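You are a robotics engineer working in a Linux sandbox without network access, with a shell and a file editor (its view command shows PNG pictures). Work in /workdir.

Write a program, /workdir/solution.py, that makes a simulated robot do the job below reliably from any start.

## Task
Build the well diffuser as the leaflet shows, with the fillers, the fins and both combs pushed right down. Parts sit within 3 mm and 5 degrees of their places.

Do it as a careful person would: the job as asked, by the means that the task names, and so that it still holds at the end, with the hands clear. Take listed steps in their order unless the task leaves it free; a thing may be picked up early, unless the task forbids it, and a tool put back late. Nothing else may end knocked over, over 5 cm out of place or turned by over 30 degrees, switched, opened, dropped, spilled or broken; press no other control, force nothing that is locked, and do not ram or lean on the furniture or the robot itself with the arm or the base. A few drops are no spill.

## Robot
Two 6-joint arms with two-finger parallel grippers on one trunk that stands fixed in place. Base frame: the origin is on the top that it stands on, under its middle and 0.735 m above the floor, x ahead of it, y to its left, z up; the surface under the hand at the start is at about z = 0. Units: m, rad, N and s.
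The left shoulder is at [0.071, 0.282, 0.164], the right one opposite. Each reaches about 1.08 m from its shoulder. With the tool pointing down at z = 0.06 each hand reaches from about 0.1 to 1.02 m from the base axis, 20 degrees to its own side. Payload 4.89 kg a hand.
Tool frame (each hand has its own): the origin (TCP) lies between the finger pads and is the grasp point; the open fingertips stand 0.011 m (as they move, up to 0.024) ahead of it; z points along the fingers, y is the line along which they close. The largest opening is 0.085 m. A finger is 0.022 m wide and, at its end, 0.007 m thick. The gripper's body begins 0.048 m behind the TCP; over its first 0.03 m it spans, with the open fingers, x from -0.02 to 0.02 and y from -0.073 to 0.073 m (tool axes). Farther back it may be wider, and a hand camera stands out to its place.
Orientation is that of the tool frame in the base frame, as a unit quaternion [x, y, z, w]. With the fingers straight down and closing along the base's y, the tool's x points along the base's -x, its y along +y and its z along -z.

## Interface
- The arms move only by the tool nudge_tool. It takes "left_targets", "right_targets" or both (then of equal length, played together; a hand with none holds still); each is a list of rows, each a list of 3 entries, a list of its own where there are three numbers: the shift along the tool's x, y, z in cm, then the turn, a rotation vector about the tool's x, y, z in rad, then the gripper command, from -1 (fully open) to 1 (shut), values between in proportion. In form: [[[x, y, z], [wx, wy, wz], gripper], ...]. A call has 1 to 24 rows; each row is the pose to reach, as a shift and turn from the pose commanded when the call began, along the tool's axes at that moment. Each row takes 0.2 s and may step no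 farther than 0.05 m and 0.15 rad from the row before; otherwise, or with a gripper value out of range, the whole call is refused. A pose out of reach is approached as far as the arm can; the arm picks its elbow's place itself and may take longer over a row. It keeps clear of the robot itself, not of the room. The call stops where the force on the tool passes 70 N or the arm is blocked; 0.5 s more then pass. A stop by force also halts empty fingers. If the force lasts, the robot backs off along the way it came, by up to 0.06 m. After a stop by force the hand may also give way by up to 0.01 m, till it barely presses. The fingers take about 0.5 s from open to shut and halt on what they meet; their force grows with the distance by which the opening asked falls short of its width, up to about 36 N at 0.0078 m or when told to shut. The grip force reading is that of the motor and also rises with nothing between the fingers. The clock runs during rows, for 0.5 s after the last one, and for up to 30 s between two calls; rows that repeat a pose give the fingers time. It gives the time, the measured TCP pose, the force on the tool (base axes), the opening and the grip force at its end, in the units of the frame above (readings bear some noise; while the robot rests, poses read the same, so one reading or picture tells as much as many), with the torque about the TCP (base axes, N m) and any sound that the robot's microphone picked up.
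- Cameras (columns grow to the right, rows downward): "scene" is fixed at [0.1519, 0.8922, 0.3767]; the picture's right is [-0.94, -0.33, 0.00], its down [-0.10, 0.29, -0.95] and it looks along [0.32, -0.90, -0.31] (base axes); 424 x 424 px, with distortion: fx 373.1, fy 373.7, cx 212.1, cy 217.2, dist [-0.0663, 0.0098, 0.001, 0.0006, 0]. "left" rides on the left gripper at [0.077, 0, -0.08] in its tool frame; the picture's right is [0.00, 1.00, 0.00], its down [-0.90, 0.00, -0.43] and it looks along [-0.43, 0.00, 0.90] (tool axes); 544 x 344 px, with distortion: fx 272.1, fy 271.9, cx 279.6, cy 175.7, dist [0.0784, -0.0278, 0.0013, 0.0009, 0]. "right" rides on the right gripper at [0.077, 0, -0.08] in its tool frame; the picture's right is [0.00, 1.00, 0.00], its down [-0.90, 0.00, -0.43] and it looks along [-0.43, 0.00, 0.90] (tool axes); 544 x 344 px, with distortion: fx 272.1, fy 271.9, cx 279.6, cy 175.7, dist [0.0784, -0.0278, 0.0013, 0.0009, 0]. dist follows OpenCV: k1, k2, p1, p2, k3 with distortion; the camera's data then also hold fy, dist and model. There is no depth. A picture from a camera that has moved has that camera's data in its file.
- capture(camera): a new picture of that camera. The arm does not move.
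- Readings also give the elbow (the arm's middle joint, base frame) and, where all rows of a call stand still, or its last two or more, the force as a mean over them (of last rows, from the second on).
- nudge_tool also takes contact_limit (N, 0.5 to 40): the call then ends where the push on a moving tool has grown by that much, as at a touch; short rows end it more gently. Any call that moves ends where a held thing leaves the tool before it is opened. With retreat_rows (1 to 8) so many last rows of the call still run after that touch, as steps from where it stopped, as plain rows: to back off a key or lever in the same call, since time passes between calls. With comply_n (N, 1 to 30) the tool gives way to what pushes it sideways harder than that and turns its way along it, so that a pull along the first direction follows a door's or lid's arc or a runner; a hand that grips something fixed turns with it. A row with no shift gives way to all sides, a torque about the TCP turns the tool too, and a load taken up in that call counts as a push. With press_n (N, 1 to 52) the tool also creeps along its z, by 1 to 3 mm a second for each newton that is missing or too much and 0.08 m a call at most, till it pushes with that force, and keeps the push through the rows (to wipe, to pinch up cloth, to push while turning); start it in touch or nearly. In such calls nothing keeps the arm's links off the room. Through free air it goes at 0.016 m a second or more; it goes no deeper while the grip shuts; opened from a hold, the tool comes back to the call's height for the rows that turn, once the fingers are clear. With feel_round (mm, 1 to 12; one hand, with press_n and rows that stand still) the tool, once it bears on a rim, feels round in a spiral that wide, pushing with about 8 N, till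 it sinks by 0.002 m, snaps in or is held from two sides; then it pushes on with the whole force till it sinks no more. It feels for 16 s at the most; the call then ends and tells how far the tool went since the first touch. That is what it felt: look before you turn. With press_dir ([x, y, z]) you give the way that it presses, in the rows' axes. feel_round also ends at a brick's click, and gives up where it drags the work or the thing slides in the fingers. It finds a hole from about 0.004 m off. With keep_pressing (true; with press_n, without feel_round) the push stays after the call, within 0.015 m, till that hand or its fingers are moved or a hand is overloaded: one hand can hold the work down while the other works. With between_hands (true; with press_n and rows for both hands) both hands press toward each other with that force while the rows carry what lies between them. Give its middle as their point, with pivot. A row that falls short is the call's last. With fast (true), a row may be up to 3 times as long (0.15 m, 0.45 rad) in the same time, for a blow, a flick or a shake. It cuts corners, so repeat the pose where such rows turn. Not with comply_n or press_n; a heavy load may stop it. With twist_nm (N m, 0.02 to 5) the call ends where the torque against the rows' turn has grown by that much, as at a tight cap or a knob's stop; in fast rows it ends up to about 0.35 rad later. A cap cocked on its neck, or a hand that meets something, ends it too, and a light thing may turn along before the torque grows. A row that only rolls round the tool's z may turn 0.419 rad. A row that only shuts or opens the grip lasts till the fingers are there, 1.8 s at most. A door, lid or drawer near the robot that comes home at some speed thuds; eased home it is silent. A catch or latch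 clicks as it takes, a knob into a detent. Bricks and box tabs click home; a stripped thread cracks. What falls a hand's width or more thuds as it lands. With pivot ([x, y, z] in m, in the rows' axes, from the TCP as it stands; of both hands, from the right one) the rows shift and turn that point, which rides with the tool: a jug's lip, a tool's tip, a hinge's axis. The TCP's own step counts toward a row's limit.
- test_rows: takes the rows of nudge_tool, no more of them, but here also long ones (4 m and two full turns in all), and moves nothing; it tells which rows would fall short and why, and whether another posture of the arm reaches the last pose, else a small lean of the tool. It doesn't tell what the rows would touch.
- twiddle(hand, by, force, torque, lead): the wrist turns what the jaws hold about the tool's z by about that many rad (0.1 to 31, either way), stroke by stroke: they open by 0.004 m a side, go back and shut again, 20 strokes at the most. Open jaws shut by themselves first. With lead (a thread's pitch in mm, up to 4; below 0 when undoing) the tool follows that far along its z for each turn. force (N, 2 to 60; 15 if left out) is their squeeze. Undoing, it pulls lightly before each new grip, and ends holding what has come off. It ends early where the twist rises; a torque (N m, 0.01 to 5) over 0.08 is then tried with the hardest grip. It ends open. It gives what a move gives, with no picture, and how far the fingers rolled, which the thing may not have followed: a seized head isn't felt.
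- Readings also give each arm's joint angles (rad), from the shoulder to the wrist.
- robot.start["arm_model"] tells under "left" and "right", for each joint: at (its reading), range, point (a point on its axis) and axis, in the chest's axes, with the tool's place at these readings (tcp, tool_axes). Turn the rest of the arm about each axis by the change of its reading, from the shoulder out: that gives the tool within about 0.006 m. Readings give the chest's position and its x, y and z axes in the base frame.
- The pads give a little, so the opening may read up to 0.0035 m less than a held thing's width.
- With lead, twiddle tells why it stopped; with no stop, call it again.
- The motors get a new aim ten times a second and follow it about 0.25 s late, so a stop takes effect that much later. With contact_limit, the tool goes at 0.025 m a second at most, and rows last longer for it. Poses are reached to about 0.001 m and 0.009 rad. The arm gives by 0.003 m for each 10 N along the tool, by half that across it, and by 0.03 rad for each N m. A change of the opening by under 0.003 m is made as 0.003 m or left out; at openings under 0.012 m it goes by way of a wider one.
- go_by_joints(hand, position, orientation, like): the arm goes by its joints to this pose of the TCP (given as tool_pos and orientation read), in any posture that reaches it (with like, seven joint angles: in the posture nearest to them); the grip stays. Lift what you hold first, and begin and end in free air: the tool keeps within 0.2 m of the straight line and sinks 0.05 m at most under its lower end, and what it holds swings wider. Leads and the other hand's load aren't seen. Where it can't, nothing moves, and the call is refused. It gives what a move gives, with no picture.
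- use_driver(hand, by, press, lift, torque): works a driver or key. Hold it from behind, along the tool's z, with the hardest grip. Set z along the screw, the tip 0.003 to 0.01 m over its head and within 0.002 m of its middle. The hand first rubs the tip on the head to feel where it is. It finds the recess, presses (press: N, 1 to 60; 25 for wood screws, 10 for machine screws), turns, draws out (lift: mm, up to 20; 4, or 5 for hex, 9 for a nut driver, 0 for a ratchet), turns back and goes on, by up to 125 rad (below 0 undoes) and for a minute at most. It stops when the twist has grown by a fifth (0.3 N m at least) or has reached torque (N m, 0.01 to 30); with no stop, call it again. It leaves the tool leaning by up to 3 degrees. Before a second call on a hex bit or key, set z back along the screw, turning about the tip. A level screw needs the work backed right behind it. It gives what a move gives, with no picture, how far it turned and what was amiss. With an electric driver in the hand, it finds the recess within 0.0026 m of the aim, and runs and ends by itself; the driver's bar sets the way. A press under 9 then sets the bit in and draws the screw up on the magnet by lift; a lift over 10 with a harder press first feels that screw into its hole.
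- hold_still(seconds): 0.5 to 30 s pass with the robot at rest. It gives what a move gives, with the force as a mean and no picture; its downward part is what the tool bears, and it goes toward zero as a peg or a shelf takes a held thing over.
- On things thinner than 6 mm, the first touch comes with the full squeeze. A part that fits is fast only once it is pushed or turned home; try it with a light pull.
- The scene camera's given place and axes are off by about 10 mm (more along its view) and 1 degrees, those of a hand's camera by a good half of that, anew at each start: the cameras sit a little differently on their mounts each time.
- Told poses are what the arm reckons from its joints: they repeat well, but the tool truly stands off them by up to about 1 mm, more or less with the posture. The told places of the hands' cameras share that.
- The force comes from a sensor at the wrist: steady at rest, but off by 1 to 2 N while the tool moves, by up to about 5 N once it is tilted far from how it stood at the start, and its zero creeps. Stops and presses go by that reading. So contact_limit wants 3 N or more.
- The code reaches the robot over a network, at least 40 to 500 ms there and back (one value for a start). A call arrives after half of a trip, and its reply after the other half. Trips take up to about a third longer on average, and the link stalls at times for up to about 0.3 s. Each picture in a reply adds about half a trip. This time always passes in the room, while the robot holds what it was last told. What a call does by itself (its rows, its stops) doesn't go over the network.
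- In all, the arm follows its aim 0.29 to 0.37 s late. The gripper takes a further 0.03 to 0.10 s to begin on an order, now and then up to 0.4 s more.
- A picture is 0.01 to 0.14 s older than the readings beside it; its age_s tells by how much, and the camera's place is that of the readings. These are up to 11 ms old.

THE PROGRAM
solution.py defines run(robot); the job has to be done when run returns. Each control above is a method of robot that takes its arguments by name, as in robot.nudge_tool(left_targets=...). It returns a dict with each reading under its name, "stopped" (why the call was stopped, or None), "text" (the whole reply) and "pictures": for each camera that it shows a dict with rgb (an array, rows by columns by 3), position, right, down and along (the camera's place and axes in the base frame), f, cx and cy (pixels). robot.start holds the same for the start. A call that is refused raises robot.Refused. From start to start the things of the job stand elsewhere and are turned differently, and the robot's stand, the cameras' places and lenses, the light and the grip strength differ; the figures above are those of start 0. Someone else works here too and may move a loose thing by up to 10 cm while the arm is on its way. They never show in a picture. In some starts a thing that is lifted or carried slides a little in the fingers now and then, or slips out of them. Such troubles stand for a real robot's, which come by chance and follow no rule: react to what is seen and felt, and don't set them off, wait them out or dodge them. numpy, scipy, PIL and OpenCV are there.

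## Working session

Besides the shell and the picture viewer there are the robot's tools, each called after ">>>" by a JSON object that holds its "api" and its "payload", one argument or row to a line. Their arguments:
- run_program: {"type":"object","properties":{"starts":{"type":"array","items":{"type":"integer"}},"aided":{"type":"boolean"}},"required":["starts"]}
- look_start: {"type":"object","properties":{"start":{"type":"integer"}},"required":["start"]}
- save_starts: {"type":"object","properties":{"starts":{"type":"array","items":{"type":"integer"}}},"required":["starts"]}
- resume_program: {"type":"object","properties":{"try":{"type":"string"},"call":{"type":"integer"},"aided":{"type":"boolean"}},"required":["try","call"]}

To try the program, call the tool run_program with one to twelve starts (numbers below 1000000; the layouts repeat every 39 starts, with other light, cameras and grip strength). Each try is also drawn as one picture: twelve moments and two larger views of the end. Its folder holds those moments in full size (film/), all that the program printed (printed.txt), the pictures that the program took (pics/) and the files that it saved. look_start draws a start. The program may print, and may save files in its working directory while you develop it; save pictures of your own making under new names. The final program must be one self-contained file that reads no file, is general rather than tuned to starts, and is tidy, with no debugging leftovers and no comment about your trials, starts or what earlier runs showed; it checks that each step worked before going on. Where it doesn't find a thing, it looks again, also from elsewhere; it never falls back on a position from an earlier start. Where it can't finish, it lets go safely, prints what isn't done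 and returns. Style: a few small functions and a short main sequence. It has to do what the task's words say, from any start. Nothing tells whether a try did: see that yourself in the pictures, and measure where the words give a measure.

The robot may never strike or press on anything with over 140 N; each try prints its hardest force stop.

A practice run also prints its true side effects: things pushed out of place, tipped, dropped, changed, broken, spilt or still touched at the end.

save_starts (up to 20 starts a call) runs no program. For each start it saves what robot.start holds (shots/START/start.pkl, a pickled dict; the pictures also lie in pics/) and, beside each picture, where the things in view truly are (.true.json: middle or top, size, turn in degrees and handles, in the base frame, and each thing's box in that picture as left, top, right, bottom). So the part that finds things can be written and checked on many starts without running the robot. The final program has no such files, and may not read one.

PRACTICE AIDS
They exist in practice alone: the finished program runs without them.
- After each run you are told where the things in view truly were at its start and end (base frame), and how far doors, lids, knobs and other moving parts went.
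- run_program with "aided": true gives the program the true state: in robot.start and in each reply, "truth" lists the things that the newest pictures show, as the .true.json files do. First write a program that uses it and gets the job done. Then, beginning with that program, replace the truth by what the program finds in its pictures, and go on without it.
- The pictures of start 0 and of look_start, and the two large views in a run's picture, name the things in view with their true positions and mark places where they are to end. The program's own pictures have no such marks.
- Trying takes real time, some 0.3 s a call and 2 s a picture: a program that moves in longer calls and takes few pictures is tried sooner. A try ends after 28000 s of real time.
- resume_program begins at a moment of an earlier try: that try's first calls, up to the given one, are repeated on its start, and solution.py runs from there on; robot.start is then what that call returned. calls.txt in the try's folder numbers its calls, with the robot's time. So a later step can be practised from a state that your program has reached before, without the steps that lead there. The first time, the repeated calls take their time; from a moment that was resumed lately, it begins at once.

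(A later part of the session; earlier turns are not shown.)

```bash
cd /workdir; cat src/f_job.py
```

```text
# ---------------------------------------------------------------- taking a part

LOOK_BACK = 0.09
FLIP = flat(0, 0, 0, np.pi)


def gripped_width(part, grip):
    return np.abs(grip[:3, 1]) @ part.size


def quarter_turns(grip):
    """From which side a grip comes: 0 from a part's top, 1 or -1 from a side, 2 or -2 from its foot."""
    return round(np.arctan2(grip[1, 2], -grip[2, 2]) / (np.pi / 2))


def grip_pose(part, quarters, end, offset, lean, depth):
    """A tool pose in the part's frame, with the fingertips some depth along its faces."""
    width, height = part.size[1:][::-1] if quarters % 2 else part.size[1:]
    tips = hand_down((offset, 0, height / 2 - min(depth, height - 0.0025) + 0.011 * abs(np.sin(lean))), 0, lean)
    return pose(turn=(quarters * np.pi / 2, 0, 0)) @ end @ tips @ shift(z=-fingertip(width))


def grips(bench, part, home, leans):
    """Grips that leave the hand room at both ends of the carry, the plainest first; each either way round."""
    def roomy(grip):
        width = gripped_width(part, grip)
        return ((part.place @ grip)[2, 2] < -0.64 and bench.hand_room(part.place @ grip, width, part) > 0.001
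                and (quarter_turns(grip) or bench.hand_room(bench.board @ home @ grip, width, part) > 0.001))

    usual = {"fin": (-0.016, 0.014, -0.046), "comb": (-0.068, 0, 0.068)}.get(part.kind, (0, 0.03, -0.03))
    for_handing_over = (-0.034, 0.034) + (0, -0.38 * part.size[0]) * part.thin
    for quarters in (0, 1, -1, 2):
        for lean in leans:
            for offset in for_handing_over if quarters else usual:
                depths = min(0.02, part.size[2] - 0.008), 0.0135, 0.0105
                found = [next(filter(roomy, (grip_pose(part, quarters, end, offset, lean, depth) for depth in depths)), None)
                         for end in (np.eye(4), FLIP)]
                yield [grip for grip in found if grip is not None]


def hover_over(bench, part, target):
    """The part's pose just above everything on the board."""
    clear = max(box.height for box in bench.assembly() + dowels(bench.board))
    return raised(target, clear + 0.11 * part.size[0] - (target[2, 3] - part.size[2] / 2))


def twist(arm, T):
    return abs(wrap(yaw_of(T) - arm.heading(T)))


def way_round(bench, arm, held, home):
    """The part's home, turned so that the arm can put it there as it holds it, or None."""
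    grip = inv(held.place)
    for side in sorted((home, home @ FLIP), key=lambda side: twist(arm, bench.board @ side @ grip)):
        goal = bench.board @ side @ grip
        first = bench.board @ resting_place(bench, held, side) @ grip if held.thin else goal
        beyond = [raised(first, LOOK_BACK), first, *round_about(goal, raised(goal, LOOK_BACK))]
        if bench.load_free(arm, beyond, held) and bench.way_to(arm, hover_over(bench, held, bench.board @ side) @ grip, beyond=beyond):
            return side
    return None


def reachable(bench, arm, part, some_grips, slack=0.01):
    """Those grips at which the arm can take and lift the part, the least twisted first."""
    for grip in sorted(some_grips, key=lambda grip: twist(arm, part.place @ grip)):
        goal, arm.opening = part.place @ grip, gripped_width(part, grip) + slack
        if (bench.load_free(arm, [goal, lifted(goal, TRAVEL_HEIGHT)], part.moved(inv(goal)))
                and bench.way_to(arm, backed_off(goal, LOOK_BACK), beyond=round_about(goal, raised(goal, 0.07)), without=part)):
            yield grip


def plans(bench, part, home):
    """Arms and grips that can bring a part home: upright if that can be done, else leaning."""
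    arms = sorted(bench.arms, key=lambda arm: max(np.linalg.norm(arm.base - T[:2, 3]) for T in (part.place, bench.board))
                  + np.linalg.norm(arm.base - part.place[:2, 3]))
    for arm, leans in [(arms[0], (0, 0.25, 0.5)), (arms[1], (0, 0.25)), (arms[0], (0.75, -0.25)), (arms[1], (0.5, -0.25))]:
        if np.linalg.norm(arm.base - part.place[:2, 3]) < 1 and bench.calibrate(arm):
            bench.take_over(arm, part)
            for either_way in grips(bench, part, home, leans):
                for grip in reachable(bench, arm, part, either_way):
                    if quarter_turns(grip) or way_round(bench, arm, Part(part.kind, inv(grip)), home) is not None:
                        yield arm, grip


def squared(held):
    """A part's pose in the hand once the fingers have centred it."""
    axis = held.place[:3, np.abs(held.place[1, :3]).argmax()]
    place = pose(turn=np.cross(axis * np.sign(axis[1]), (0, 1, 0))) @ held.place
    place[1, 3] = 0
    return Part(held.kind, place)


def pinch(arm, part, grip):
    """Close in on a part and grip it; gives its pose in the hand, or None with the hand drawn back."""
    goal, width = part.place @ grip, gripped_width(part, grip)
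    edgewise = width > 0.06  # then the fingers feel for what the plate lies on
    if (arm.settle(backed_off(goal, 0.03))
            and not arm.move(backed_off(goal, -0.009 * edgewise), pace=0.002 if edgewise else 0.004, contact_limit=5 if edgewise else 7)):
        arm.move(backed_off(arm.aim, max(fingertip(width) - fingertip(arm.opening) - 0.0005, 0.0005)))
    there = (inv(goal) @ arm.tool)[2, 3] > -0.0045
    note("  pinch", there, (inv(goal) @ arm.tool)[:3, 3] * 1e3, arm.force)  #D
    if there and arm.grip(width):
        return squared(part.moved(inv(arm.tool)))
    arm.fingers(width + 0.01)
    arm.move(backed_off(arm.aim, LOOK_BACK), pace=0.015)
    return None


def take(bench, arm, part, grip):
    """Look at the part from above, grip it and lift it; gives its pose in the hand, or None."""
    bench.take_over(arm, part)
    arm.opening = gripped_width(part, grip) + 0.01
    if not bench.travel(arm, backed_off(part.place @ grip, LOOK_BACK)):
        return None
    if part is not bench.stray and not bench.sight_part(arm, part):
        return None
    held = pinch(arm, part, grip)
    if held:
        bench.remove(part)
        arm.move(raised(arm.aim, 0.025), pace=0.012)
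    return held


def freeing_stroke(bench, part, normal):
    """The level shift that takes a part into the open, but not straight down its sloping face, where fingertips slide off."""
    def merit(stroke):
        gaps = np.min([box.distance(np.vstack([points + s * stroke for s in (0.2, 0.6, 1)])) for box in bench.solids(part)], 0)
        outlying = np.linalg.norm((part.place[:2, 3] + stroke[:2] - (0.32, 0)) * (1, 0.2))
        return np.sqrt(np.minimum(gaps, 0.03)).mean() - 0.15 * outlying - 10 * max(normal @ stroke - 0.012, 0)

    points = apply(part.place, LATTICE * part.size) * (1, 1, 0)
    return max((0.09 * np.array([np.cos(angle), np.sin(angle), 0]) for angle in np.arange(32) * np.pi / 16), key=merit)


def drag_clear(bench, part):
    """Draw a part that cannot be gripped into the open, under the shut fingertips; gives where it should then lie."""
    axis = np.abs(part.place[2, :3]).argmax()
    normal = part.place[:3, axis] * np.sign(part.place[2, axis])
    stroke = freeing_stroke(bench, part, normal)
    spots = apply(part.place, np.outer((0, -0.25, 0.25), (part.size[0], 0, 0))) + normal * part.size[axis] / 2
    for arm in bench.nearest_first(part.place[:3, 3]):
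        bench.take_over(arm)
        arm.opening = 0
        for spot in spots:
            touches = [hand_down(spot + (0, 0, fingertip(0)), yaw) for yaw in np.arange(12) * np.pi / 6]
            for touch in sorted(touches, key=lambda T: twist(arm, T)):
                if (min(bench.hand_room(pose(s * stroke) @ raised(touch, 0.002), 0, part) for s in (0, 0.5, 1)) > 0.001
                        and bench.travel(arm, raised(touch, 0.04), beyond=[touch, pose(stroke) @ touch])):
                    arm.move(raised(touch, -0.015), pace=0.004, contact_limit=4)
                    note("drag", stroke * 1e3, normal, (arm.tool - touch)[:3, 3] * 1e3, arm.force)  #D
                    arm.push(5, stroke)
                    arm.move(raised(arm.aim, LOOK_BACK), pace=0.015)
                    return part.place[:3, 3] + stroke
    raise Stuck(f"the {part.kind} is out of reach")


def hold_out(bench, arm, held, quarters):
    """Hold a part between the arms, so that the other hand can come from that side of it."""
    def frame(mine, other):
        return np.column_stack([mine, other, np.cross(mine, other)])

    sides = [(0, -np.sin(k * np.pi / 2), np.cos(k * np.pi / 2)) for k in (quarter_turns(inv(held.place)), quarters)]
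    turn = frame(*np.array([(0, arm.out, 1), (0, -arm.out, 1)]) / np.sqrt(2)) @ frame(*sides).T
    for x, yaw in ((0.34, 0.25), (0.34, -0.25), (0.4, 0)):
        place = flat(x, 0, 0.25, yaw) @ pose(turn=Rotation.from_matrix(turn).as_rotvec())
        if bench.travel(arm, place @ inv(held.place), load=held):
            return held.moved(arm.tool)
    raise Stuck(f"the {held.kind} cannot be turned the right way up")


def hand_over(bench, giver, held, home):
    """Pass a part to the other hand, which takes it a quarter turn nearer to its top."""
    taker, given = bench.other(giver), inv(held.place)
    quarters = quarter_turns(given) - np.sign(quarter_turns(given))
    bench.take_over(giver)
    part = hold_out(bench, giver, held, quarters)
    tips = apply(given, (0, 0, 0.015))[0]
    for either_way in grips(bench, part, home, (0,)):
        clear = [grip for grip in either_way if quarter_turns(grip) == quarters and abs(grip[0, 3] - tips) > 0.044]
        for grip in reachable(bench, taker, part, clear, 0.024):
            if not bench.travel(taker, backed_off(part.place @ grip, LOOK_BACK)):
                continue
            hand = [box.moved(giver.tool) for box in hand_boxes(giver.width)]
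            if not quarters and not part.thin and right_way_up([taker.look()], part, hand) is not part:
                return giver, Part(held.kind, held.place @ UPSIDE_DOWN)
            taken = pinch(taker, part, grip)
            giver.move(giver.aim)
            if taken:
                giver.fingers(gripped_width(part, given) + 0.01)
                giver.move(backed_off(giver.aim, LOOK_BACK), pace=0.015)
                bench.take_over(taker)
                return taker, taken
    raise Stuck(f"the {held.kind} cannot be handed over")


def turned_up(bench, arm, held, home):
    """Pass a part from hand to hand until one holds it by its top."""
    for _ in range(4):
        if quarter_turns(inv(held.place)) == 0:
            return arm, held
        arm, held = hand_over(bench, arm, held, home)
    raise Stuck(f"the top of a {held.kind} cannot be told")


# ---------------------------------------------------------------- putting it in

def carry(bench, arm, held, spot):
    """Bring a part over a spot on the board; gives the picture that shows it is there."""
    for _ in range(4):
        board = bench.board
        hover = hover_over(bench, held, board @ spot) @ inv(held.place) @ shift(-0.008 * (not held.thin))
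        if np.linalg.norm((arm.tool - hover)[:2, 3]) < 0.05 and np.linalg.norm(turn_of(inv(arm.tool) @ hover)) < 0.1:
            arm.move(raised(arm.aim, hover[2, 3] - arm.aim[2, 3]), hover, pace=0.01)
        elif not bench.travel(arm, hover, load=held):
            raise Stuck(f"the {held.kind} cannot be carried to the board")
        view = arm.look()
        seen = bench.sight_board(view, [held.moved(view.tool)])
        if not seen:
            arm.move(raised(hover, 0.16))
            seen = bench.sight_board(arm.look(), [held.moved(arm.tool)])
            arm.move(hover)
        if seen and apart(held, board @ spot, bench.board @ spot) < 0.003:
            truth(arm, held)  #D
            return view
    raise Stuck("the board does not stay in sight")


def filler_beside(bench, side):
    """Which way from a fin's place its neighbouring filler lies, and the height of that filler's top."""
    filler = min((part for part in bench.fitted if not part.thin), key=lambda part: abs(part.place[0, 3] - side[0, 3]))
    return np.sign(apply(inv(side), filler.place[:3, 3])[1]), filler.height


def resting_place(bench, held, side):
    """A flat spot near a thin part's place: a filler's top for a fin, the board's margin for a comb."""
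    if held.kind == "fin":
        way, top = filler_beside(bench, side)
        return side @ shift(0, 0.01 * way, top - GROOVE_FLOOR)
    return side @ shift(y=-0.0195 * np.sign(inv(side)[1, 3]))


def gauge(bench, arm, held, side):
    """Carry a part to the board and learn how it sits in the hand by now.

    A thin part is first pressed on a flat spot, which sets it straight and tells how low it hangs."""
    if not held.thin:
        return fit_held(carry(bench, arm, held, side), held)
    spot = resting_place(bench, held, side)
    carry(bench, arm, held, spot)
    goal = bench.board @ spot @ inv(held.place)
    arm.settle(raised(goal, arm.aim[2, 3] - goal[2, 3]))
    arm.move(raised(goal, -0.003), pace=0.004, contact_limit=6)
    bears = arm.push(12)
    note("  rested", (inv(bench.board @ spot)[:3, :3] @ (arm.tool - goal)[:3, 3]) * 1e3, turn_of(inv(goal) @ arm.tool) * 1e3, arm.force)  #D
    slid = (arm.tool - goal)[2, 3]
    if not (bears and -0.012 < slid < 0.02):
        return None
    if slid > 0.007:
        arm.fingers(held.size[1] + 0.008)
        arm.move(raised(arm.aim, -slid), pace=0.004, contact_limit=6)
        if not arm.grip(held.size[1]):
            raise Dropped(arm)
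        arm.push(12)
    view = arm.look()
    along = (inv(bench.board @ spot) @ view.tool - inv(held.place))[0, 3]
    held = squared(Part(held.kind, inv(view.tool) @ bench.board @ spot @ shift(along)))
    if held.kind == "fin":
        bench.sight_board(view, [held.moved(view.tool)])
    truth(arm, held)  #D
    return held


def feed_fin(bench, arm, held, side):
    """Lower a fin past its filler, the corner nearer to the hand first; slide that to the groove's end and level the fin."""
    def at(along, aside, height, tilt=0.04):
        place = bench.board @ side @ shift(end * along, aside, height - GROOVE_FLOOR) @ corner @ pose(turn=(0, end * tilt, 0))
        return place @ inv(held.place @ corner)

    end = np.copysign(1, inv(held.place)[0, 3])
    corner = shift(end * held.size[0] / 2, 0, -held.size[2] / 2)
    way, top = filler_beside(bench, side)
    away = -0.002 * way
    sway = [at(-0.003, 0.0012 * (-1) ** k, BOARD_TOP - 0.001 * k) for k in range(4)]
    arm.settle(at(-0.003, away, top + 0.004), [raised(arm.aim, 0.006)])
    return (arm.move(at(-0.003, away, top - 0.009), at(-0.003, 0, top - 0.009), at(-0.003, 0, 0.019), pace=0.003, contact_limit=10)
            and arm.move(*sway, at(-0.003, 0, 0.015), pace=0.0009, contact_limit=12)
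            and arm.move(at(0.0015, 0, 0.015), at(0.0015, 0, 0.015, 0), at(0.001, 0, 0.012, 0), pace=0.0012, contact_limit=12))


def insert(bench, arm, held, side):
    """Lower a held part into its place and push it home; gives how far it stays too high."""
    if held.kind == "comb":
        carry(bench, arm, held, side)
    goal = bench.board @ side @ inv(held.place)
    if held.kind != "fin":
        arm.settle(raised(goal, 0.069 if held.thin else 0.019))
    elif not feed_fin(bench, arm, held, side):
        note("  fed False", "left %.1f" % ((arm.tool - goal)[2, 3] * 1e3))  #D
        return np.inf
    arm.move(goal, pace=0.002, contact_limit=7)
    note("  lowered", arm.stopped is not None, "off", (arm.tool - goal)[:3, 3] * 1e3, arm.force)  #D
    if (arm.tool - goal)[2, 3] > 0.004 and held.kind != "fin":
        arm.push(10, feel_round=4)
        note("  felt", arm.stopped, "off", (arm.tool - goal)[:3, 3] * 1e3, arm.force)  #D
    if (arm.tool - goal)[2, 3] < 0.004:
        arm.push(11)
        note("  pushed", arm.stopped, "off", (arm.tool - goal)[:3, 3] * 1e3, arm.force)  #D
    return (arm.tool - goal)[2, 3]


def put(bench, arm, held, home):
    """Carry a part to its place, push it home and let go; whether it then sits there."""
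    side = way_round(bench, arm, held, home)
    step = 0.002 if held.kind == "comb" else 0.005
    overhang = held.size[0] / 2 - abs(inv(held.place)[0, 3])  # the shorter it is, the less a raised far end lifts the hand
    for along in () if side is None else (0, 0, step, -step):
        gauged = gauge(bench, arm, held, side)
        held = gauged or held
        left = insert(bench, arm, held, side @ shift(along)) if gauged else np.inf
        if left < (min(0.05 * overhang, 0.0025) if held.thin else 0.008):
            for slack in (0.01, 0.002, 0.01) if held.kind == "fin" else (0.01,):  # closing loosely stands a fin upright
                arm.fingers(held.size[1] + slack)
            arm.move(raised(arm.aim, LOOK_BACK), pace=0.015)
            if arm.aim[2, 2] > -0.93:
                bench.travel(arm, hand_down(arm.aim[:3, 3], yaw_of(arm.aim)), 0)
            sure = left < 0.0025 and held.kind != "comb"
            return bench.sits(arm, held.kind, side) and (sure or press_down(bench, arm, held.kind, side))
    raise Stuck(f"a {held.kind} does not go in")


def press_down(bench, arm, kind, side):
    """Press with the fingertips on a filler's middle or on both ends of a comb; whether it is right down."""
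    arm.opening, heights = 0, []
    for x in (-3 * PITCH, 3 * PITCH) if kind == "comb" else (0,):
        tip = apply(bench.board @ side, (x, 0, KINDS[kind][0][2] / 2))
        goal = hand_down(tip + (0, 0, fingertip(0)), yaw_of(arm.aim))
        if bench.travel(arm, raised(goal, 0.015), 0.13):
            arm.move(goal, pace=0.003, contact_limit=8)
            arm.push(15)
            heights.append((arm.tool - goal)[2, 3])
            arm.move(raised(arm.aim, 0.02))
    note("pressed down", np.array(heights) * 1e3)  #D
    return all(height < 0.0025 for height in heights)


def next_part(bench, kind):
    """A fallen part, else the loose one of this kind that stands at the near end of its row."""
    if not (bench.stray or any(part.kind == kind for part in bench.loose) or bench.search(kind)):
        raise Stuck(f"no {kind} was found")
    parts = [bench.stray] if bench.stray else [part for part in bench.loose if part.kind == kind]
    return min((parts[0], parts[-1]), key=lambda part: np.linalg.norm((part.place - bench.board)[:2, 3]))


def at_home(part, place):
    """Whether a part that was found after a mishap sits in its place after all."""
    off = inv(place) @ part.place
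    return np.all(np.abs(off[:3, 3]) < (0.002, 0.0035, 0.0012)) and min(abs(off[0, 0]), off[2, 2]) > 0.9965


def install(bench, kind, home):
    """Bring a part of this kind to its place, starting anew after a mishap."""
    misses = 0
    for _ in range(12):
        part = next_part(bench, kind)
        if at_home(part, bench.board @ home):
            bench.remove(part)
            return
        choices = list(islice(plans(bench, part, home), misses + 1))
        if (not choices or misses > 3) and (part is bench.stray or not part.thin):
            near, misses = drag_clear(bench, part), 0
            bench.remove(part)
            bench.find_stray(kind, near, [part.place])
            continue
        if not choices:
            raise Stuck(f"the {kind} is out of reach")
        arm, grip = choices[-1]
        note("==", kind, arm.side, "at", part.place[:3, 3], "grip", quarter_turns(grip), grip[:3, 3], grip[0, 2])  #D
        try:
            held = take(bench, arm, part, grip)
            misses = 0 if held else misses + 1
            if held:
                arm, held = turned_up(bench, arm, held, home)
                if put(bench, arm, held, home):
                    return
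            elif part is not bench.stray and misses < 3 and bench.search(kind, part.place[:3, 3]):
                continue
        except Dropped as dropped:
            arm = dropped.args[0]
            note("DROPPED", kind, arm.tool[:3, 3])  #D
            arm.move(raised(arm.aim, 0.05))
        bench.remove(part)
        bench.find_stray(kind, (part.place if misses else arm.tool)[:3, 3], [part.place, bench.board @ home])
    raise Stuck(f"a {kind} could not be put in")


def withdraw(bench, arm):
    """Lower what a hand still holds until it rests, let go, and take the hand away."""
    with suppress(Dropped):
        if arm.holding:
            arm.move(raised(arm.aim, -arm.aim[2, 3]), pace=0.005, contact_limit=5)
            arm.fingers(arm.width + 0.01)
            arm.move(raised(arm.aim, LOOK_BACK), pace=0.015)
    with suppress(Stuck):
        bench.park(arm)


def run(robot):
    bench = Bench(robot)
    try:
        for arm in bench.arms:
            arm.unfold()
        bench.survey()
        for kind, home in LEAFLET:
            install(bench, kind, home)
            bench.fitted.append(Part(kind, home))
        bench.inspect()
    except Stuck as why:
        print(f"Not finished: {why}. Still to go in:", ", ".join(kind for kind, _ in LEAFLET[len(bench.fitted):]) or "nothing")
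        for arm in bench.arms:
            withdraw(bench, arm)
```

```bash
cd /workdir; cat src/a_base.py src/d_arm.py
```

```text
from contextlib import suppress
from itertools import islice

import cv2
import numpy as np
from scipy import ndimage
from scipy.optimize import least_squares
from scipy.spatial.transform import Rotation

FULL_OPENING = 0.085
CAMERA_TILT = np.radians(25.5)


def pose(at=(0, 0, 0), turn=(0, 0, 0)):
    """A 4 x 4 pose from a place and a rotation vector."""
    T = np.eye(4)
    T[:3, :3] = Rotation.from_rotvec(turn).as_matrix()
    T[:3, 3] = at
    return T


def flat(x, y, z, yaw):
    return pose((x, y, z), (0, 0, yaw))


def shift(x=0.0, y=0.0, z=0.0):
    return pose((x, y, z))


def inv(T):
    return np.linalg.inv(T)


def apply(T, points):
    return np.asarray(points) @ T[:3, :3].T + T[:3, 3]


def turn_of(T):
    return Rotation.from_matrix(T[:3, :3]).as_rotvec()


def yaw_of(T):
    """Heading of a pose, read from its y axis so that it ignores pitch."""
    return np.arctan2(-T[0, 1], T[1, 1])


def wrap(angle):
    return (angle + np.pi) % (2 * np.pi) - np.pi


def hand_down(at, yaw=0.0, pitch=0.0, roll=0.0):
    """The tool pointing down; at yaw 0 it closes along y with its camera on the -x side."""
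    T = pose(at)
    T[:3, :3] = Rotation.from_euler("ZYX", [yaw, np.pi + pitch, -roll]).as_matrix()
    return T


def between(A, B, s):
    T = A @ pose(turn=s * turn_of(inv(A) @ B))
    T[:3, 3] = (1 - s) * A[:3, 3] + s * B[:3, 3]
    return T


CAMERA_MOUNT = pose((0.077, 0, -0.08), (0, -CAMERA_TILT, 0)) @ pose(turn=(0, 0, np.pi / 2))


# ---------------------------------------------------------------- one arm

WRIST_OFFSET = 0.134
TRAVEL_HEIGHT = 0.2
HIGH = 0.42
GIVE = 0.00042  # how far the aim runs ahead of the hand for each newton of a push


class Stuck(Exception):
    """The job cannot go on."""


class Dropped(Exception):
    """A part has left the fingers of the arm that is given."""


class Arm:
    def __init__(self, robot, side):
        self.robot, self.side = robot, side
        self.base = np.array(robot.start["arm_model"][side]["point"][0][:2])
        self.out = np.sign(self.base[1])
        self.mount, self.calibrated = CAMERA_MOUNT, False
        self.opening = FULL_OPENING
        self.bias = np.zeros(3)
        self.parked = None
        self.holding = None  # the opening on the part in the hand
        self.read(robot.start)
        self.aim = self.tool  # the pose last commanded, from which rows count

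    def read(self, reply):
        def get(name):
            return np.array(reply[f"{self.side}_{name}"], float)

        self.tool = pose(get("tool_pos") + self.bias, Rotation.from_quat(get("orientation")).as_rotvec())
        self.force, self.width = get("ft_force"), float(get("grip_width"))
        self.stopped = reply["stopped"] or "out of reach" in reply.get("text", "")
        if self.stopped:
            self.aim = self.tool
        if self.holding and (self.width < self.holding - 0.002 or "left the tool" in reply["text"]):
            self.holding = None
            raise Dropped(self)

    def unfold(self):
        """Bring an arm that starts bent over backwards, or with its wrist flipped, into the usual posture."""
        model = self.robot.start["arm_model"][self.side]
        start, tool = np.array(model["at"]), self.tool
        if start[5] > 0 and abs(wrap(self.heading(tool) + self.out * start[0])) < 0.5:
            return
        points = np.add(model["point"], self.robot.start["chest position"])
        upright = start[0], -0.5, 0, 1.0, 0.5, np.pi / 2, 0
        turned = min(start[0], 0), *upright[1:]
        for angles in np.vstack([np.linspace(start, upright, 4)[1:], np.linspace(upright, turned, 4)[1:]]):
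            T = tool
            for point, axis, change in reversed([*zip(points, np.array(model["axis"]), angles - start)]):
                T = pose(point, change * axis) @ pose(-point) @ T
            with suppress(self.robot.Refused):
                orientation = Rotation.from_matrix(T[:3, :3]).as_quat().tolist()
                self.read(self.robot.go_by_joints(hand=self.side, position=T[:3, 3].tolist(), orientation=orientation, like=angles.tolist()))
        self.aim = self.tool
        self.move(self.facing(self.heading(self.tool), 0.4, HIGH))

    def look(self):
        view = View(self.robot.capture(camera=self.side)["pictures"][self.side], self.mount, self.width)
        self.bias += 0.5 * (view.tool[:3, 3] - self.tool[:3, 3])
        self.tool = view.tool
        return view

    def rows(self, poses):
        grip = float(np.clip(1 - 2 * self.opening / FULL_OPENING, -1, 1))
        rows, last = [], np.zeros(3)
        for T in poses:
            step = inv(self.aim) @ T
            turn = turn_of(step)
            if np.linalg.norm(turn - last) > np.pi:
                turn *= 1 - 2 * np.pi / np.linalg.norm(turn)
            rows.append([(100 * step[:3, 3]).tolist(), turn.tolist(), grip])
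            last = turn
        return {f"{self.side}_targets": rows}

    def move(self, *goals, pace=0.04, **options):
        """Go straight through some poses; False if the arm was stopped or fell short."""
        poses, last = [], self.aim
        for goal in goals:
            step = inv(last) @ goal
            n = int(max(np.linalg.norm(step[:3, 3]) / pace, np.linalg.norm(turn_of(step)) / 0.13)) + 1
            poses += [between(last, goal, (k + 1) / n) for k in range(n)]
            last = goal
        self.parked = None
        while poses:
            turns = [np.linalg.norm(turn_of(inv(self.aim) @ T)) for T in poses[:24]]
            n = next((k for k, turn in enumerate(turns) if turn > 2.5), len(turns))
            rows, self.aim, poses = self.rows(poses[:n]), poses[n - 1], poses[n:]
            self.read(self.robot.nudge_tool(**rows, **options))
            miss = inv(self.tool) @ self.aim
            if self.stopped or np.linalg.norm(miss[:3, 3]) > 0.015 or np.linalg.norm(turn_of(miss)) > 0.05:
                if "contact_limit" not in options: note("move ended", self.stopped, miss[:3, 3] * 1e3)  #D
                return False
        return True

    def settle(self, goal, via=()):
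        """Go to a pose in free air, and correct the landing as far as the arm's steps allow; False if it fell short."""
        if not self.move(*via, goal, pace=0.01):
            return False
        for _ in range(3):
            slip, turn = (self.tool - goal)[:3, 3], turn_of(self.tool @ inv(goal))
            slip, turn = slip * (np.abs(slip) > 0.00065), turn * (np.abs(turn) > 0.0055)
            if not slip.any() and not turn.any():
                break
            aim = pose(turn=0.6 * turn) @ self.aim
            aim[:3, 3] = self.aim[:3, 3] + 0.6 * slip
            self.aim = aim
            self.move(goal)
        return True

    def push(self, force, stroke=None, **options):
        """Press straight down with some force, on the spot or along a level stroke, then ease off; whether something bore it."""
        poses = [self.aim] * 6 + ([] if stroke is None else [pose(s * stroke) @ self.aim for s in np.linspace(0, 1, 16)])
        self.read(self.robot.nudge_tool(**self.rows(poses), press_n=force, press_dir=(-self.aim[2, :3]).tolist(), **options))
        reached, felt = self.tool, np.clip(self.force[2], 0, force)
        self.aim = raised(reached, -GIVE * felt)
        self.move(raised(reached, -0.001))
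        note("  push", felt, "->", self.force, (self.tool - reached)[:3, 3] * 1e3)  #D
        return felt > force / 2

    def fingers(self, opening, **options):
        self.opening, self.holding = opening, None
        self.move(self.aim, **options)

    def grip(self, width):
        """Shut the fingers; whether they hold something of that width."""
        self.fingers(0)
        note("gripped", self.width)  #D
        if -0.002 < self.width - width < 0.0015:
            self.holding = self.width
        return self.holding is not None

    def heading(self, T):
        """Direction of the arm's plane with the tool at T."""
        wrist = apply(T, (0, 0, -0.242))[:2] - self.base
        return np.arctan2(wrist[1], wrist[0]) + self.out * np.arcsin(min(WRIST_OFFSET / np.linalg.norm(wrist), 1))

    def facing(self, heading, ahead, height):
        """The upright tool pose that has the arm's plane in that direction."""
        at = apply(flat(*self.base, 0, heading), (ahead, -self.out * WRIST_OFFSET, height))
        return hand_down(at, heading)

    def shoulder(self, heading):
        """Where the shoulder's housing hangs, low over the bench."""
        return apply(flat(*self.base, 0, heading), (0, -self.out * 0.138, 0))[:2]

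    def route(self, goal, height, start=None):
        """Waypoints up to a height, over and round the arm's own foot, and down to the goal."""
        start = self.aim if start is None else start
        ends = [lifted(T, height) for T in (start, goal)]
        yaws = [self.heading(T) + wrap(yaw_of(T) - self.heading(T)) for T in (start, goal)]
        tilts = [flat(0, 0, 0, -yaw_of(T)) @ T for T in ends]
        a, b = (complex(*(T[:2, 3] - self.base)) for T in ends)
        way = []
        for s in np.linspace(0, 1, min(int(max(abs(b - a) / 0.12, abs(yaws[1] - yaws[0]) / 0.5)), 5) + 2):
            spot = (1 - s) * a + s * b
            if abs(np.angle(b) - np.angle(a)) > 1.5:
                spot = abs(spot) * np.exp(1j * ((1 - s) * np.angle(a) + s * np.angle(b)))
            if 0 < s < 1:
                spot *= max(1, 0.32 / abs(spot))
            T = flat(0, 0, 0, (1 - s) * yaws[0] + s * yaws[1]) @ between(*tilts, s)
            T[:3, 3] = *(self.base + (spot.real, spot.imag)), (1 - s) * ends[0][2, 3] + s * ends[1][2, 3]
            way.append(T)
        return way + [goal]

    def reaches(self, way):
        try:
            return "every row is in reach" in self.robot.test_rows(**self.rows(way[-24:]))["text"]
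        except self.robot.Refused:
            return False


def backed_off(T, distance):
    return T @ shift(z=-distance)


def raised(T, height):
    return shift(z=height) @ T


def past_wall(T):
    """How far the hand or the wrist goes past the line that keeps them off the wall behind the bench."""
    return max(0, *(x + 0.12 * abs(y) - 0.63 for x, y, _ in apply(T, [(0, 0, 0), (0, 0, -0.242)])))


def lifted(T, height):
    """A pose drawn back to some height, or raised to it where the wall is behind it."""
    rise = max(height - T[2, 3], 0)
    back = backed_off(T, rise / max(-T[2, 2], 0.7))
    return raised(T, rise) if past_wall(back) else back


def round_about(low, high):
    """A way up and down between two poses, a little to all sides of them, for testing reach with a margin."""
    sides = 0.006 * np.array([(1, 0), (0, 1), (-1, 0), (0, -1)])
    return [shift(x, y) @ T for k, (x, y) in enumerate(sides) for T in (low, high)[::(-1) ** k]]


def aimed(at, distance, yaw, pitch):
    """The tool pose whose camera has a point in the free upper part of its picture."""
    T = hand_down((0, 0, 0), yaw, pitch)
    T[:3, 3] = np.array(at) - apply(T @ CAMERA_MOUNT, distance * np.array([0, -0.14, 0.99]))
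    return T


def fingertip(opening):
    """How far the fingertips stand ahead of the tool's origin."""
    return 0.0238 - 2.2 * (opening - 0.01) ** 2


def hand_boxes(width):
    """The room that the hand takes up while it shuts on something, in the tool's frame."""
    boxes = [Box((0.08, 0.08, 0.2), shift(z=-0.16)), Box((0.04, max(0.135, 0.075 + width), 0.04), shift(z=-0.068)),
             Box((0.05, 0.06, 0.04), shift(0.08, 0, -0.09))]
    for breadth, thickness, start, end in ((0.022, 0.013, 0, 0.02), (0.024, 0.021, 0.02, 0.038), (0.038, 0.038, 0.038, 0.075)):
        boxes += [Box((breadth, thickness, end - start), shift(0, side * (width + thickness) / 2, fingertip(width) - (start + end) / 2))
                  for side in (-1, 1)]
    return boxes
```

```bash
cd /workdir; cat src/e_bench.py
```

```text
# ---------------------------------------------------------------- the bench

SURVEY = [(0.3, 0.25), (0.28, -0.2), (0.4, -0.35), (0.25, -0.7), (0.4, 0.05), (0.12, -0.12), (0.3, 0.6)]
ROUND_TRIP = [(0, 0.35, 0.42, 0), (0.6, 0.3, 0.3, -0.08), (1.4, 0.3, 0.24, 0), (0, -0.1, 0.24, 0.06),  # yaw, pitch, distance, aside
              (-1.3, 0.3, 0.24, 0), (-0.6, 0, 0.26, 0), (-1.5, -0.25, 0.28, 0), (1.5, -0.25, 0.28, 0)]
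MAST = (0.0, 0.0)


class Bench:
    """What is known of the things on the bench, and the two arms that work there."""

    def __init__(self, robot):
        self.arms = [Arm(robot, "left"), Arm(robot, "right")]
        self.board = None
        self.fitted = []  # in the board's frame
        self.loose = []
        self.stray = None  # a part that has fallen
        self.stands = {}

    def assembly(self):
        return [] if self.board is None else [box.moved(self.board) for box in (BOARD, *self.fitted)]

    def solids(self, without=None):
        return [box for box in (*self.assembly(), *self.loose, *self.stands.values(), self.stray) if box and box is not without]

    def remove(self, part):
        self.loose, self.stray = [other for other in self.loose if other is not part], None

    def other(self, arm):
        return self.arms[arm is self.arms[0]]

    def nearest_first(self, at):
        return sorted(self.arms, key=lambda arm: np.linalg.norm(arm.base - at[:2]))

    # ------------------------------------------------------------ room to move

    def shoulder_free(self, arm, headings, without=None):
        """Whether the shoulder's housing misses the tall parts while the arm turns through these headings."""
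        swept = np.array([(*arm.shoulder(h), 0.077) for h in (arm.heading(arm.aim), *np.linspace(min(headings), max(headings), 50))])
        gaps = [box.distance(swept) for box in self.solids(without) if box.height > 0.077]
        return all(gap.min() > min(0.028, gap[0] - 0.002) for gap in gaps)

    def load_free(self, arm, way, load):
        """Whether a held part misses the robot's own columns along a way."""
        other = self.other(arm)
        for A, B in zip(way, way[1:]):
            for T in (between(A, B, s) for s in (0, 0.33, 0.67, 1)):
                box, z = load.moved(T), (T @ load.place)[2, 3]
                spots = [(*foot, z) for foot in (MAST, arm.base, other.base)]
                spots += [(*one.shoulder(one.heading(tool)), max(z, 0.12)) for one, tool in ((arm, T), (other, other.tool))]
                if np.any(box.distance(spots) < (0.05, 0.08, 0.08, 0.075, 0.075)):
                    return False
        return True

    def hand_room(self, T, width, without=None):
        """The least gap between the hand and the bench top or any known thing."""
        hand = [box.moved(T) for box in hand_boxes(width)]
        gaps = [box.corners()[:, 2].min() for box in hand]
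        for thing in self.solids(without) + dowels(self.board):
            if thing.distance(T[:3, 3]) < 0.2:
                points = thing.edges(thing.place[:3, 3] + (0, 0, 1))[:, :3]
                gaps += [min(box.distance(points).min(), thing.distance(box.corners()).min()) for box in hand]
        return min(gaps)

    def clearing(self, way, load):
        """The height of the hand at which a held part just clears the things along a way."""
        spots = np.vstack([np.linspace(A[:3, 3], B[:3, 3], 4) for A, B in zip(way, way[1:])]) * (1, 1, 0)
        reach = np.linalg.norm(load.corners(), axis=1).max()
        top = max([box.height for box in self.solids() if box.distance(spots).min() < reach + 0.04], default=0)
        hang = max(T[2, 3] - load.moved(T).corners()[:, 2].min() for T in way)
        return top + hang + 0.02 + 0.12 * load.size[0]

    def way_to(self, arm, goal, height=TRAVEL_HEIGHT, load=None, beyond=(), without=None):
        """A way that the arm can take to a pose and on through some more, or None."""
        def route(height, by_hub):
            hub = arm.facing(-0.3 * arm.out, 0.4, height + 0.05)
            return arm.route(hub, height) + arm.route(goal, height, hub) if by_hub else arm.route(goal, height)

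        if any(past_wall(T) for T in (goal, *beyond)):
            return None
        for by_hub in (False, True):
            way = route(height, by_hub)
            if load is not None:
                way = route(self.clearing(way, load), by_hub)
            whole = [*way, *beyond]
            if not self.shoulder_free(arm, [arm.heading(T) for T in whole], without):
                return None
            if max(map(past_wall, way)) > past_wall(arm.aim) + 0.01:
                continue
            if (load is None or self.load_free(arm, whole, load)) and arm.reaches(whole):
                return way
        return None

    def travel(self, arm, goal, height=TRAVEL_HEIGHT, load=None, beyond=()):
        way = self.way_to(arm, goal, height, load, beyond)
        return way is not None and arm.move(*way)

    def park(self, arm, turn=1.3):
        """Swing an arm up and outwards, as far as its shoulder has room."""
        if arm.parked == turn:
            return
        now = arm.heading(arm.tool)
        if self.board is None:
            heading = arm.out * max(arm.out * now, 0)
        else:
            headings = arm.out * np.arange(turn, -0.5, -0.1)
            heading = next((h for h in headings if self.shoulder_free(arm, [now, h - 0.05, h + 0.05])), now)
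        if not any(self.travel(arm, arm.facing(heading, 0.46, HIGH), height) for height in (0.3, TRAVEL_HEIGHT, HIGH)):
            raise Stuck(f"the {arm.side} arm cannot make room")
        arm.parked = turn

    def take_over(self, arm, part=None):
        """Park the other arm, and farther round if a part stands at its foot."""
        other = self.other(arm)
        self.park(other, 2.4 if part and part.distance((*other.base, part.place[2, 3])) < 0.22 else 1.3)

    # ------------------------------------------------------------ finding things

    def overviews(self, first=None):
        """Pictures from high up, over one spot after another."""
        for x, y in ([] if first is None else [first[:2]]) + SURVEY:
            spot = min(x, 0.41 - 0.12 * abs(y)), y
            for arm in self.nearest_first(np.array(spot)):
                self.take_over(arm)
                arm.opening = 0.016
                if any(self.travel(arm, aimed((*spot, 0), 0.54, yaw, 0.35), 0.32) for yaw in (0, -1.0 * arm.out)):
                    yield arm, arm.look()
                    break

    def views_round(self, arm, at, turn=0.0):
        """Pictures of a spot from several sides."""
        arm.opening = 0.016
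        towards = np.arctan2(*(at[:2] - arm.base)[::-1]) + turn
        for yaw, pitch, distance, aside in ROUND_TRIP:
            if self.travel(arm, aimed(apply(flat(*at, towards), (0, aside, 0)), distance, towards + yaw, pitch), 0.16):
                yield arm.look()

    def side_views(self, arm):
        """Pictures from either side of where the hand is, to which it comes back each time."""
        above = arm.aim
        for way in (1, -1):
            if self.travel(arm, above @ shift(y=0.08 * way), 0):
                view = arm.look()
                if not self.travel(arm, above, 0):
                    return
                yield view

    def spot_board(self, view):
        """Take the empty board's rough pose from a picture that shows enough of it."""
        mask = ndimage.grey_closing(evidence(view, "beech"), 9)
        for near, _ in blobs(view, mask > 0.7, BOARD_TOP, 0.1):
            score, place = locate(view, mask, [BOARD], near, 0.12, HALF_TURN, 0.004, 0.012)
            note("board outline", score)  #D
            if score > 0.5 and fit_board(view, place, [], [], (0.01, 0.01, 0.02, 1e-6, 1e-6, 0.1), (5, 4, 3, 2))[0] > 0.5:
                self.board = place
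                return True
        return False

    def spot_parts(self, view, kind):
        """Add the parts of a kind that a picture shows to the loose ones."""
        known = [box for box in self.solids() if getattr(box, "kind", None) != kind and box is not self.stands.get(kind)]
        count = self.missing(kind) if kind in ROWS else 1
        for score, place in sorted(sightings(view, kind, count, known), key=lambda sighting: -sighting[0]):
            parts = [part.moved(place) for part in standing(kind, count)]
            if score < 0.45 or not self.missing(kind) or any(box.distance(parts[0].place[:3, 3]) < 0.01 for box in self.loose):
                continue
            share = 1
            if kind not in ROWS:
                parts[0].place, share, _ = fit_pose([view], parts[0].outline, parts[0].place, LEVEL, known, (3, 2, 2))
            note("sighting", kind, score, share, place[:2, 3])  #D
            if share > 0.65:
                self.loose += parts
                if kind in ROWS and count == ROWS[kind][0]:
                    self.stands[kind] = Box(ROWS[kind][2], place @ shift(z=ROWS[kind][2][2] / 2))

    def missing(self, kind):
        return sum(want == kind for want, _ in LEAFLET) - sum(part.kind == kind for part in (*self.fitted, *self.loose))

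    def survey(self):
        """Find the board, learn from it how the cameras sit, and find the parts."""
        seen = []
        for arm, view in self.overviews():
            seen.append((arm, view))
            if self.board is None and not self.spot_board(view):
                continue
            while seen:
                arm, view = seen.pop()
                self.calibrate(arm)
                view.mount = arm.mount
                for kind in ("fin", "comb", "low filler", "middling filler", "high filler"):
                    if self.missing(kind):
                        self.spot_parts(view, kind)
            if not any(self.missing(kind) for kind in KINDS):
                break
        if self.board is None:
            raise Stuck("the board was not found")
        if "fin" in self.stands:
            self.search("fin", self.stands["fin"].place[:3, 3])

    def search(self, kind, first=None):
        """Look anew for the loose parts of a kind; False, with nothing changed, if none is seen standing."""
        before = self.loose
        for _, view in self.overviews(first):
            self.loose = [part for part in before if part.kind != kind]
            self.spot_parts(view, kind)
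            if any(part.kind == kind for part in self.loose):
                return True
            self.loose = before
        return False

    def find_stray(self, kind, near, likely):
        """Look from all round for a part that has fallen near some spot, and again while that leaves a doubt."""
        best, found = 0.4, None
        for turn in (0, 0.3, -0.3):
            views = []
            for arm in self.nearest_first(near):
                if len(views) < 5 and np.linalg.norm(arm.base - near[:2]) < 0.85 and self.calibrate(arm):
                    self.take_over(arm)
                    views += self.views_round(arm, np.array([*near[:2], 0.03]), turn)
            if len(views) < 2:
                break
            if np.linalg.norm(self.board[:2, 3] - near[:2]) < 0.25:
                self.sight_board(views[0])
            part, score = locate_stray(views, kind, self.solids(), near, [found.place, *likely] if found else likely)
            note("stray", score, part.place[:3, 3], part.place[2, :3]); true_stray(part)  #D
            central = np.linalg.norm(part.place[:2, 3] - near[:2]) < 0.1
            if score > best or central and score > 0.8:
                best, found = score, part
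            if central and score > 0.8:
                break
            near = (found or part).place[:3, 3]
        if not found:
            raise Stuck(f"a fallen {kind} was not found")
        self.stray = found

    def calibrate(self, arm):
        """Look at the board from several sides to learn how this hand's camera sits."""
        if arm.calibrated or np.linalg.norm(self.board[:2, 3] - arm.base) > 0.85:
            return arm.calibrated
        self.take_over(arm)
        views = []
        for view in self.views_round(arm, apply(self.board, (0, 0, BOARD_TOP))):
            if views or self.fitted or self.spot_board(view):
                board, share, _ = calibrate(views + [view], self.board, self.fitted)
                note("calibrating", arm.side, len(views), share, board[:2, 3], yaw_of(board), (inv(CAMERA_MOUNT) @ view.mount)[:3, 3] * 1e3)  #D
                views = views + [view] if share > 0.85 else []
                if views:
                    self.board, arm.mount = board, view.mount
            if len(views) == 5:
                break
        arm.calibrated = len(views) >= 4
        return arm.calibrated

    def sight_board(self, view, hidden=()):
        """Measure the board anew, which may have been moved; False if the picture does not show it well."""
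        mask, outline = evidence(view, "any", hidden), self.board
        for reach, turn in ((0.11, 0.5), (0.05, 0.2), (0.02, 0.08)):
            yaws = yaw_of(outline) + np.linspace(-turn, turn, 11)
            _, outline = locate(view, mask, [BOARD, *self.fitted], outline[:2, 3], reach, yaws, 0.0025, 0.012)
        share, board = fit_board(view, self.board, self.fitted, hidden, LEVEL, (4, 2, 2))
        if apart(BOARD, outline, board) > 0.012 or share < 0.7:
            share, board = max((share, board), fit_board(view, outline, self.fitted, hidden, LEVEL, (8, 4, 2, 2)), key=lambda fit: fit[0])
        note("board", share, "outline %.0f" % (apart(BOARD, outline, board) * 1e3), (inv(self.board) @ board)[:2, 3] * 1e3, yaw_of(inv(self.board) @ board) * 1e3)  #D
        if share > (0.55 if apart(BOARD, outline, board) < 0.012 else 0.75):
            self.board = board
            return True
        return False

    def sight_part(self, arm, part):
        """Measure anew a standing part under the hand; False if it is not about where it was."""
        above = arm.look()
        for beside in self.side_views(arm) if part.thin else [None]:
            place = fit_standing(above, beside, part, self.assembly(), self.solids(part))
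            if place is not None:
                part.place = place
                return True
        return False

    def sits(self, arm, kind, side):
        """Whether a part under the hand is seen in its place."""
        above = arm.look()
        leans(above)  #D
        self.sight_board(above, [Part(kind, self.board @ side)])
        part = Part(kind, self.board @ side)
        if part.thin:
            return any(seated(above, beside, part, self.assembly()) for beside in self.side_views(arm))
        top = [[(x, y, part.size[2] / 2) for x in np.linspace(-0.036, 0.036, 40)] for y in (-0.004, 0.004)]
        found = sample(evidence(above, part.wood), above.project(apply(part.place, top)), 0.5)
        note("check", np.sum(found > 0.5), np.sum(found < 0.5))  #D
        return np.sum(found > 0.5) > 1.5 * np.sum(found < 0.5) + 8

    def inspect(self):
        """Take the hand up clear of the finished work, and have a last look at it."""
        arm = next(arm for arm in self.nearest_first(self.board[:3, 3]) if arm.calibrated)
        self.take_over(arm)
        if not any(self.sight_board(view) for view in self.views_round(arm, self.board[:3, 3])):
            raise Stuck("the finished work does not look as the leaflet shows")
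```

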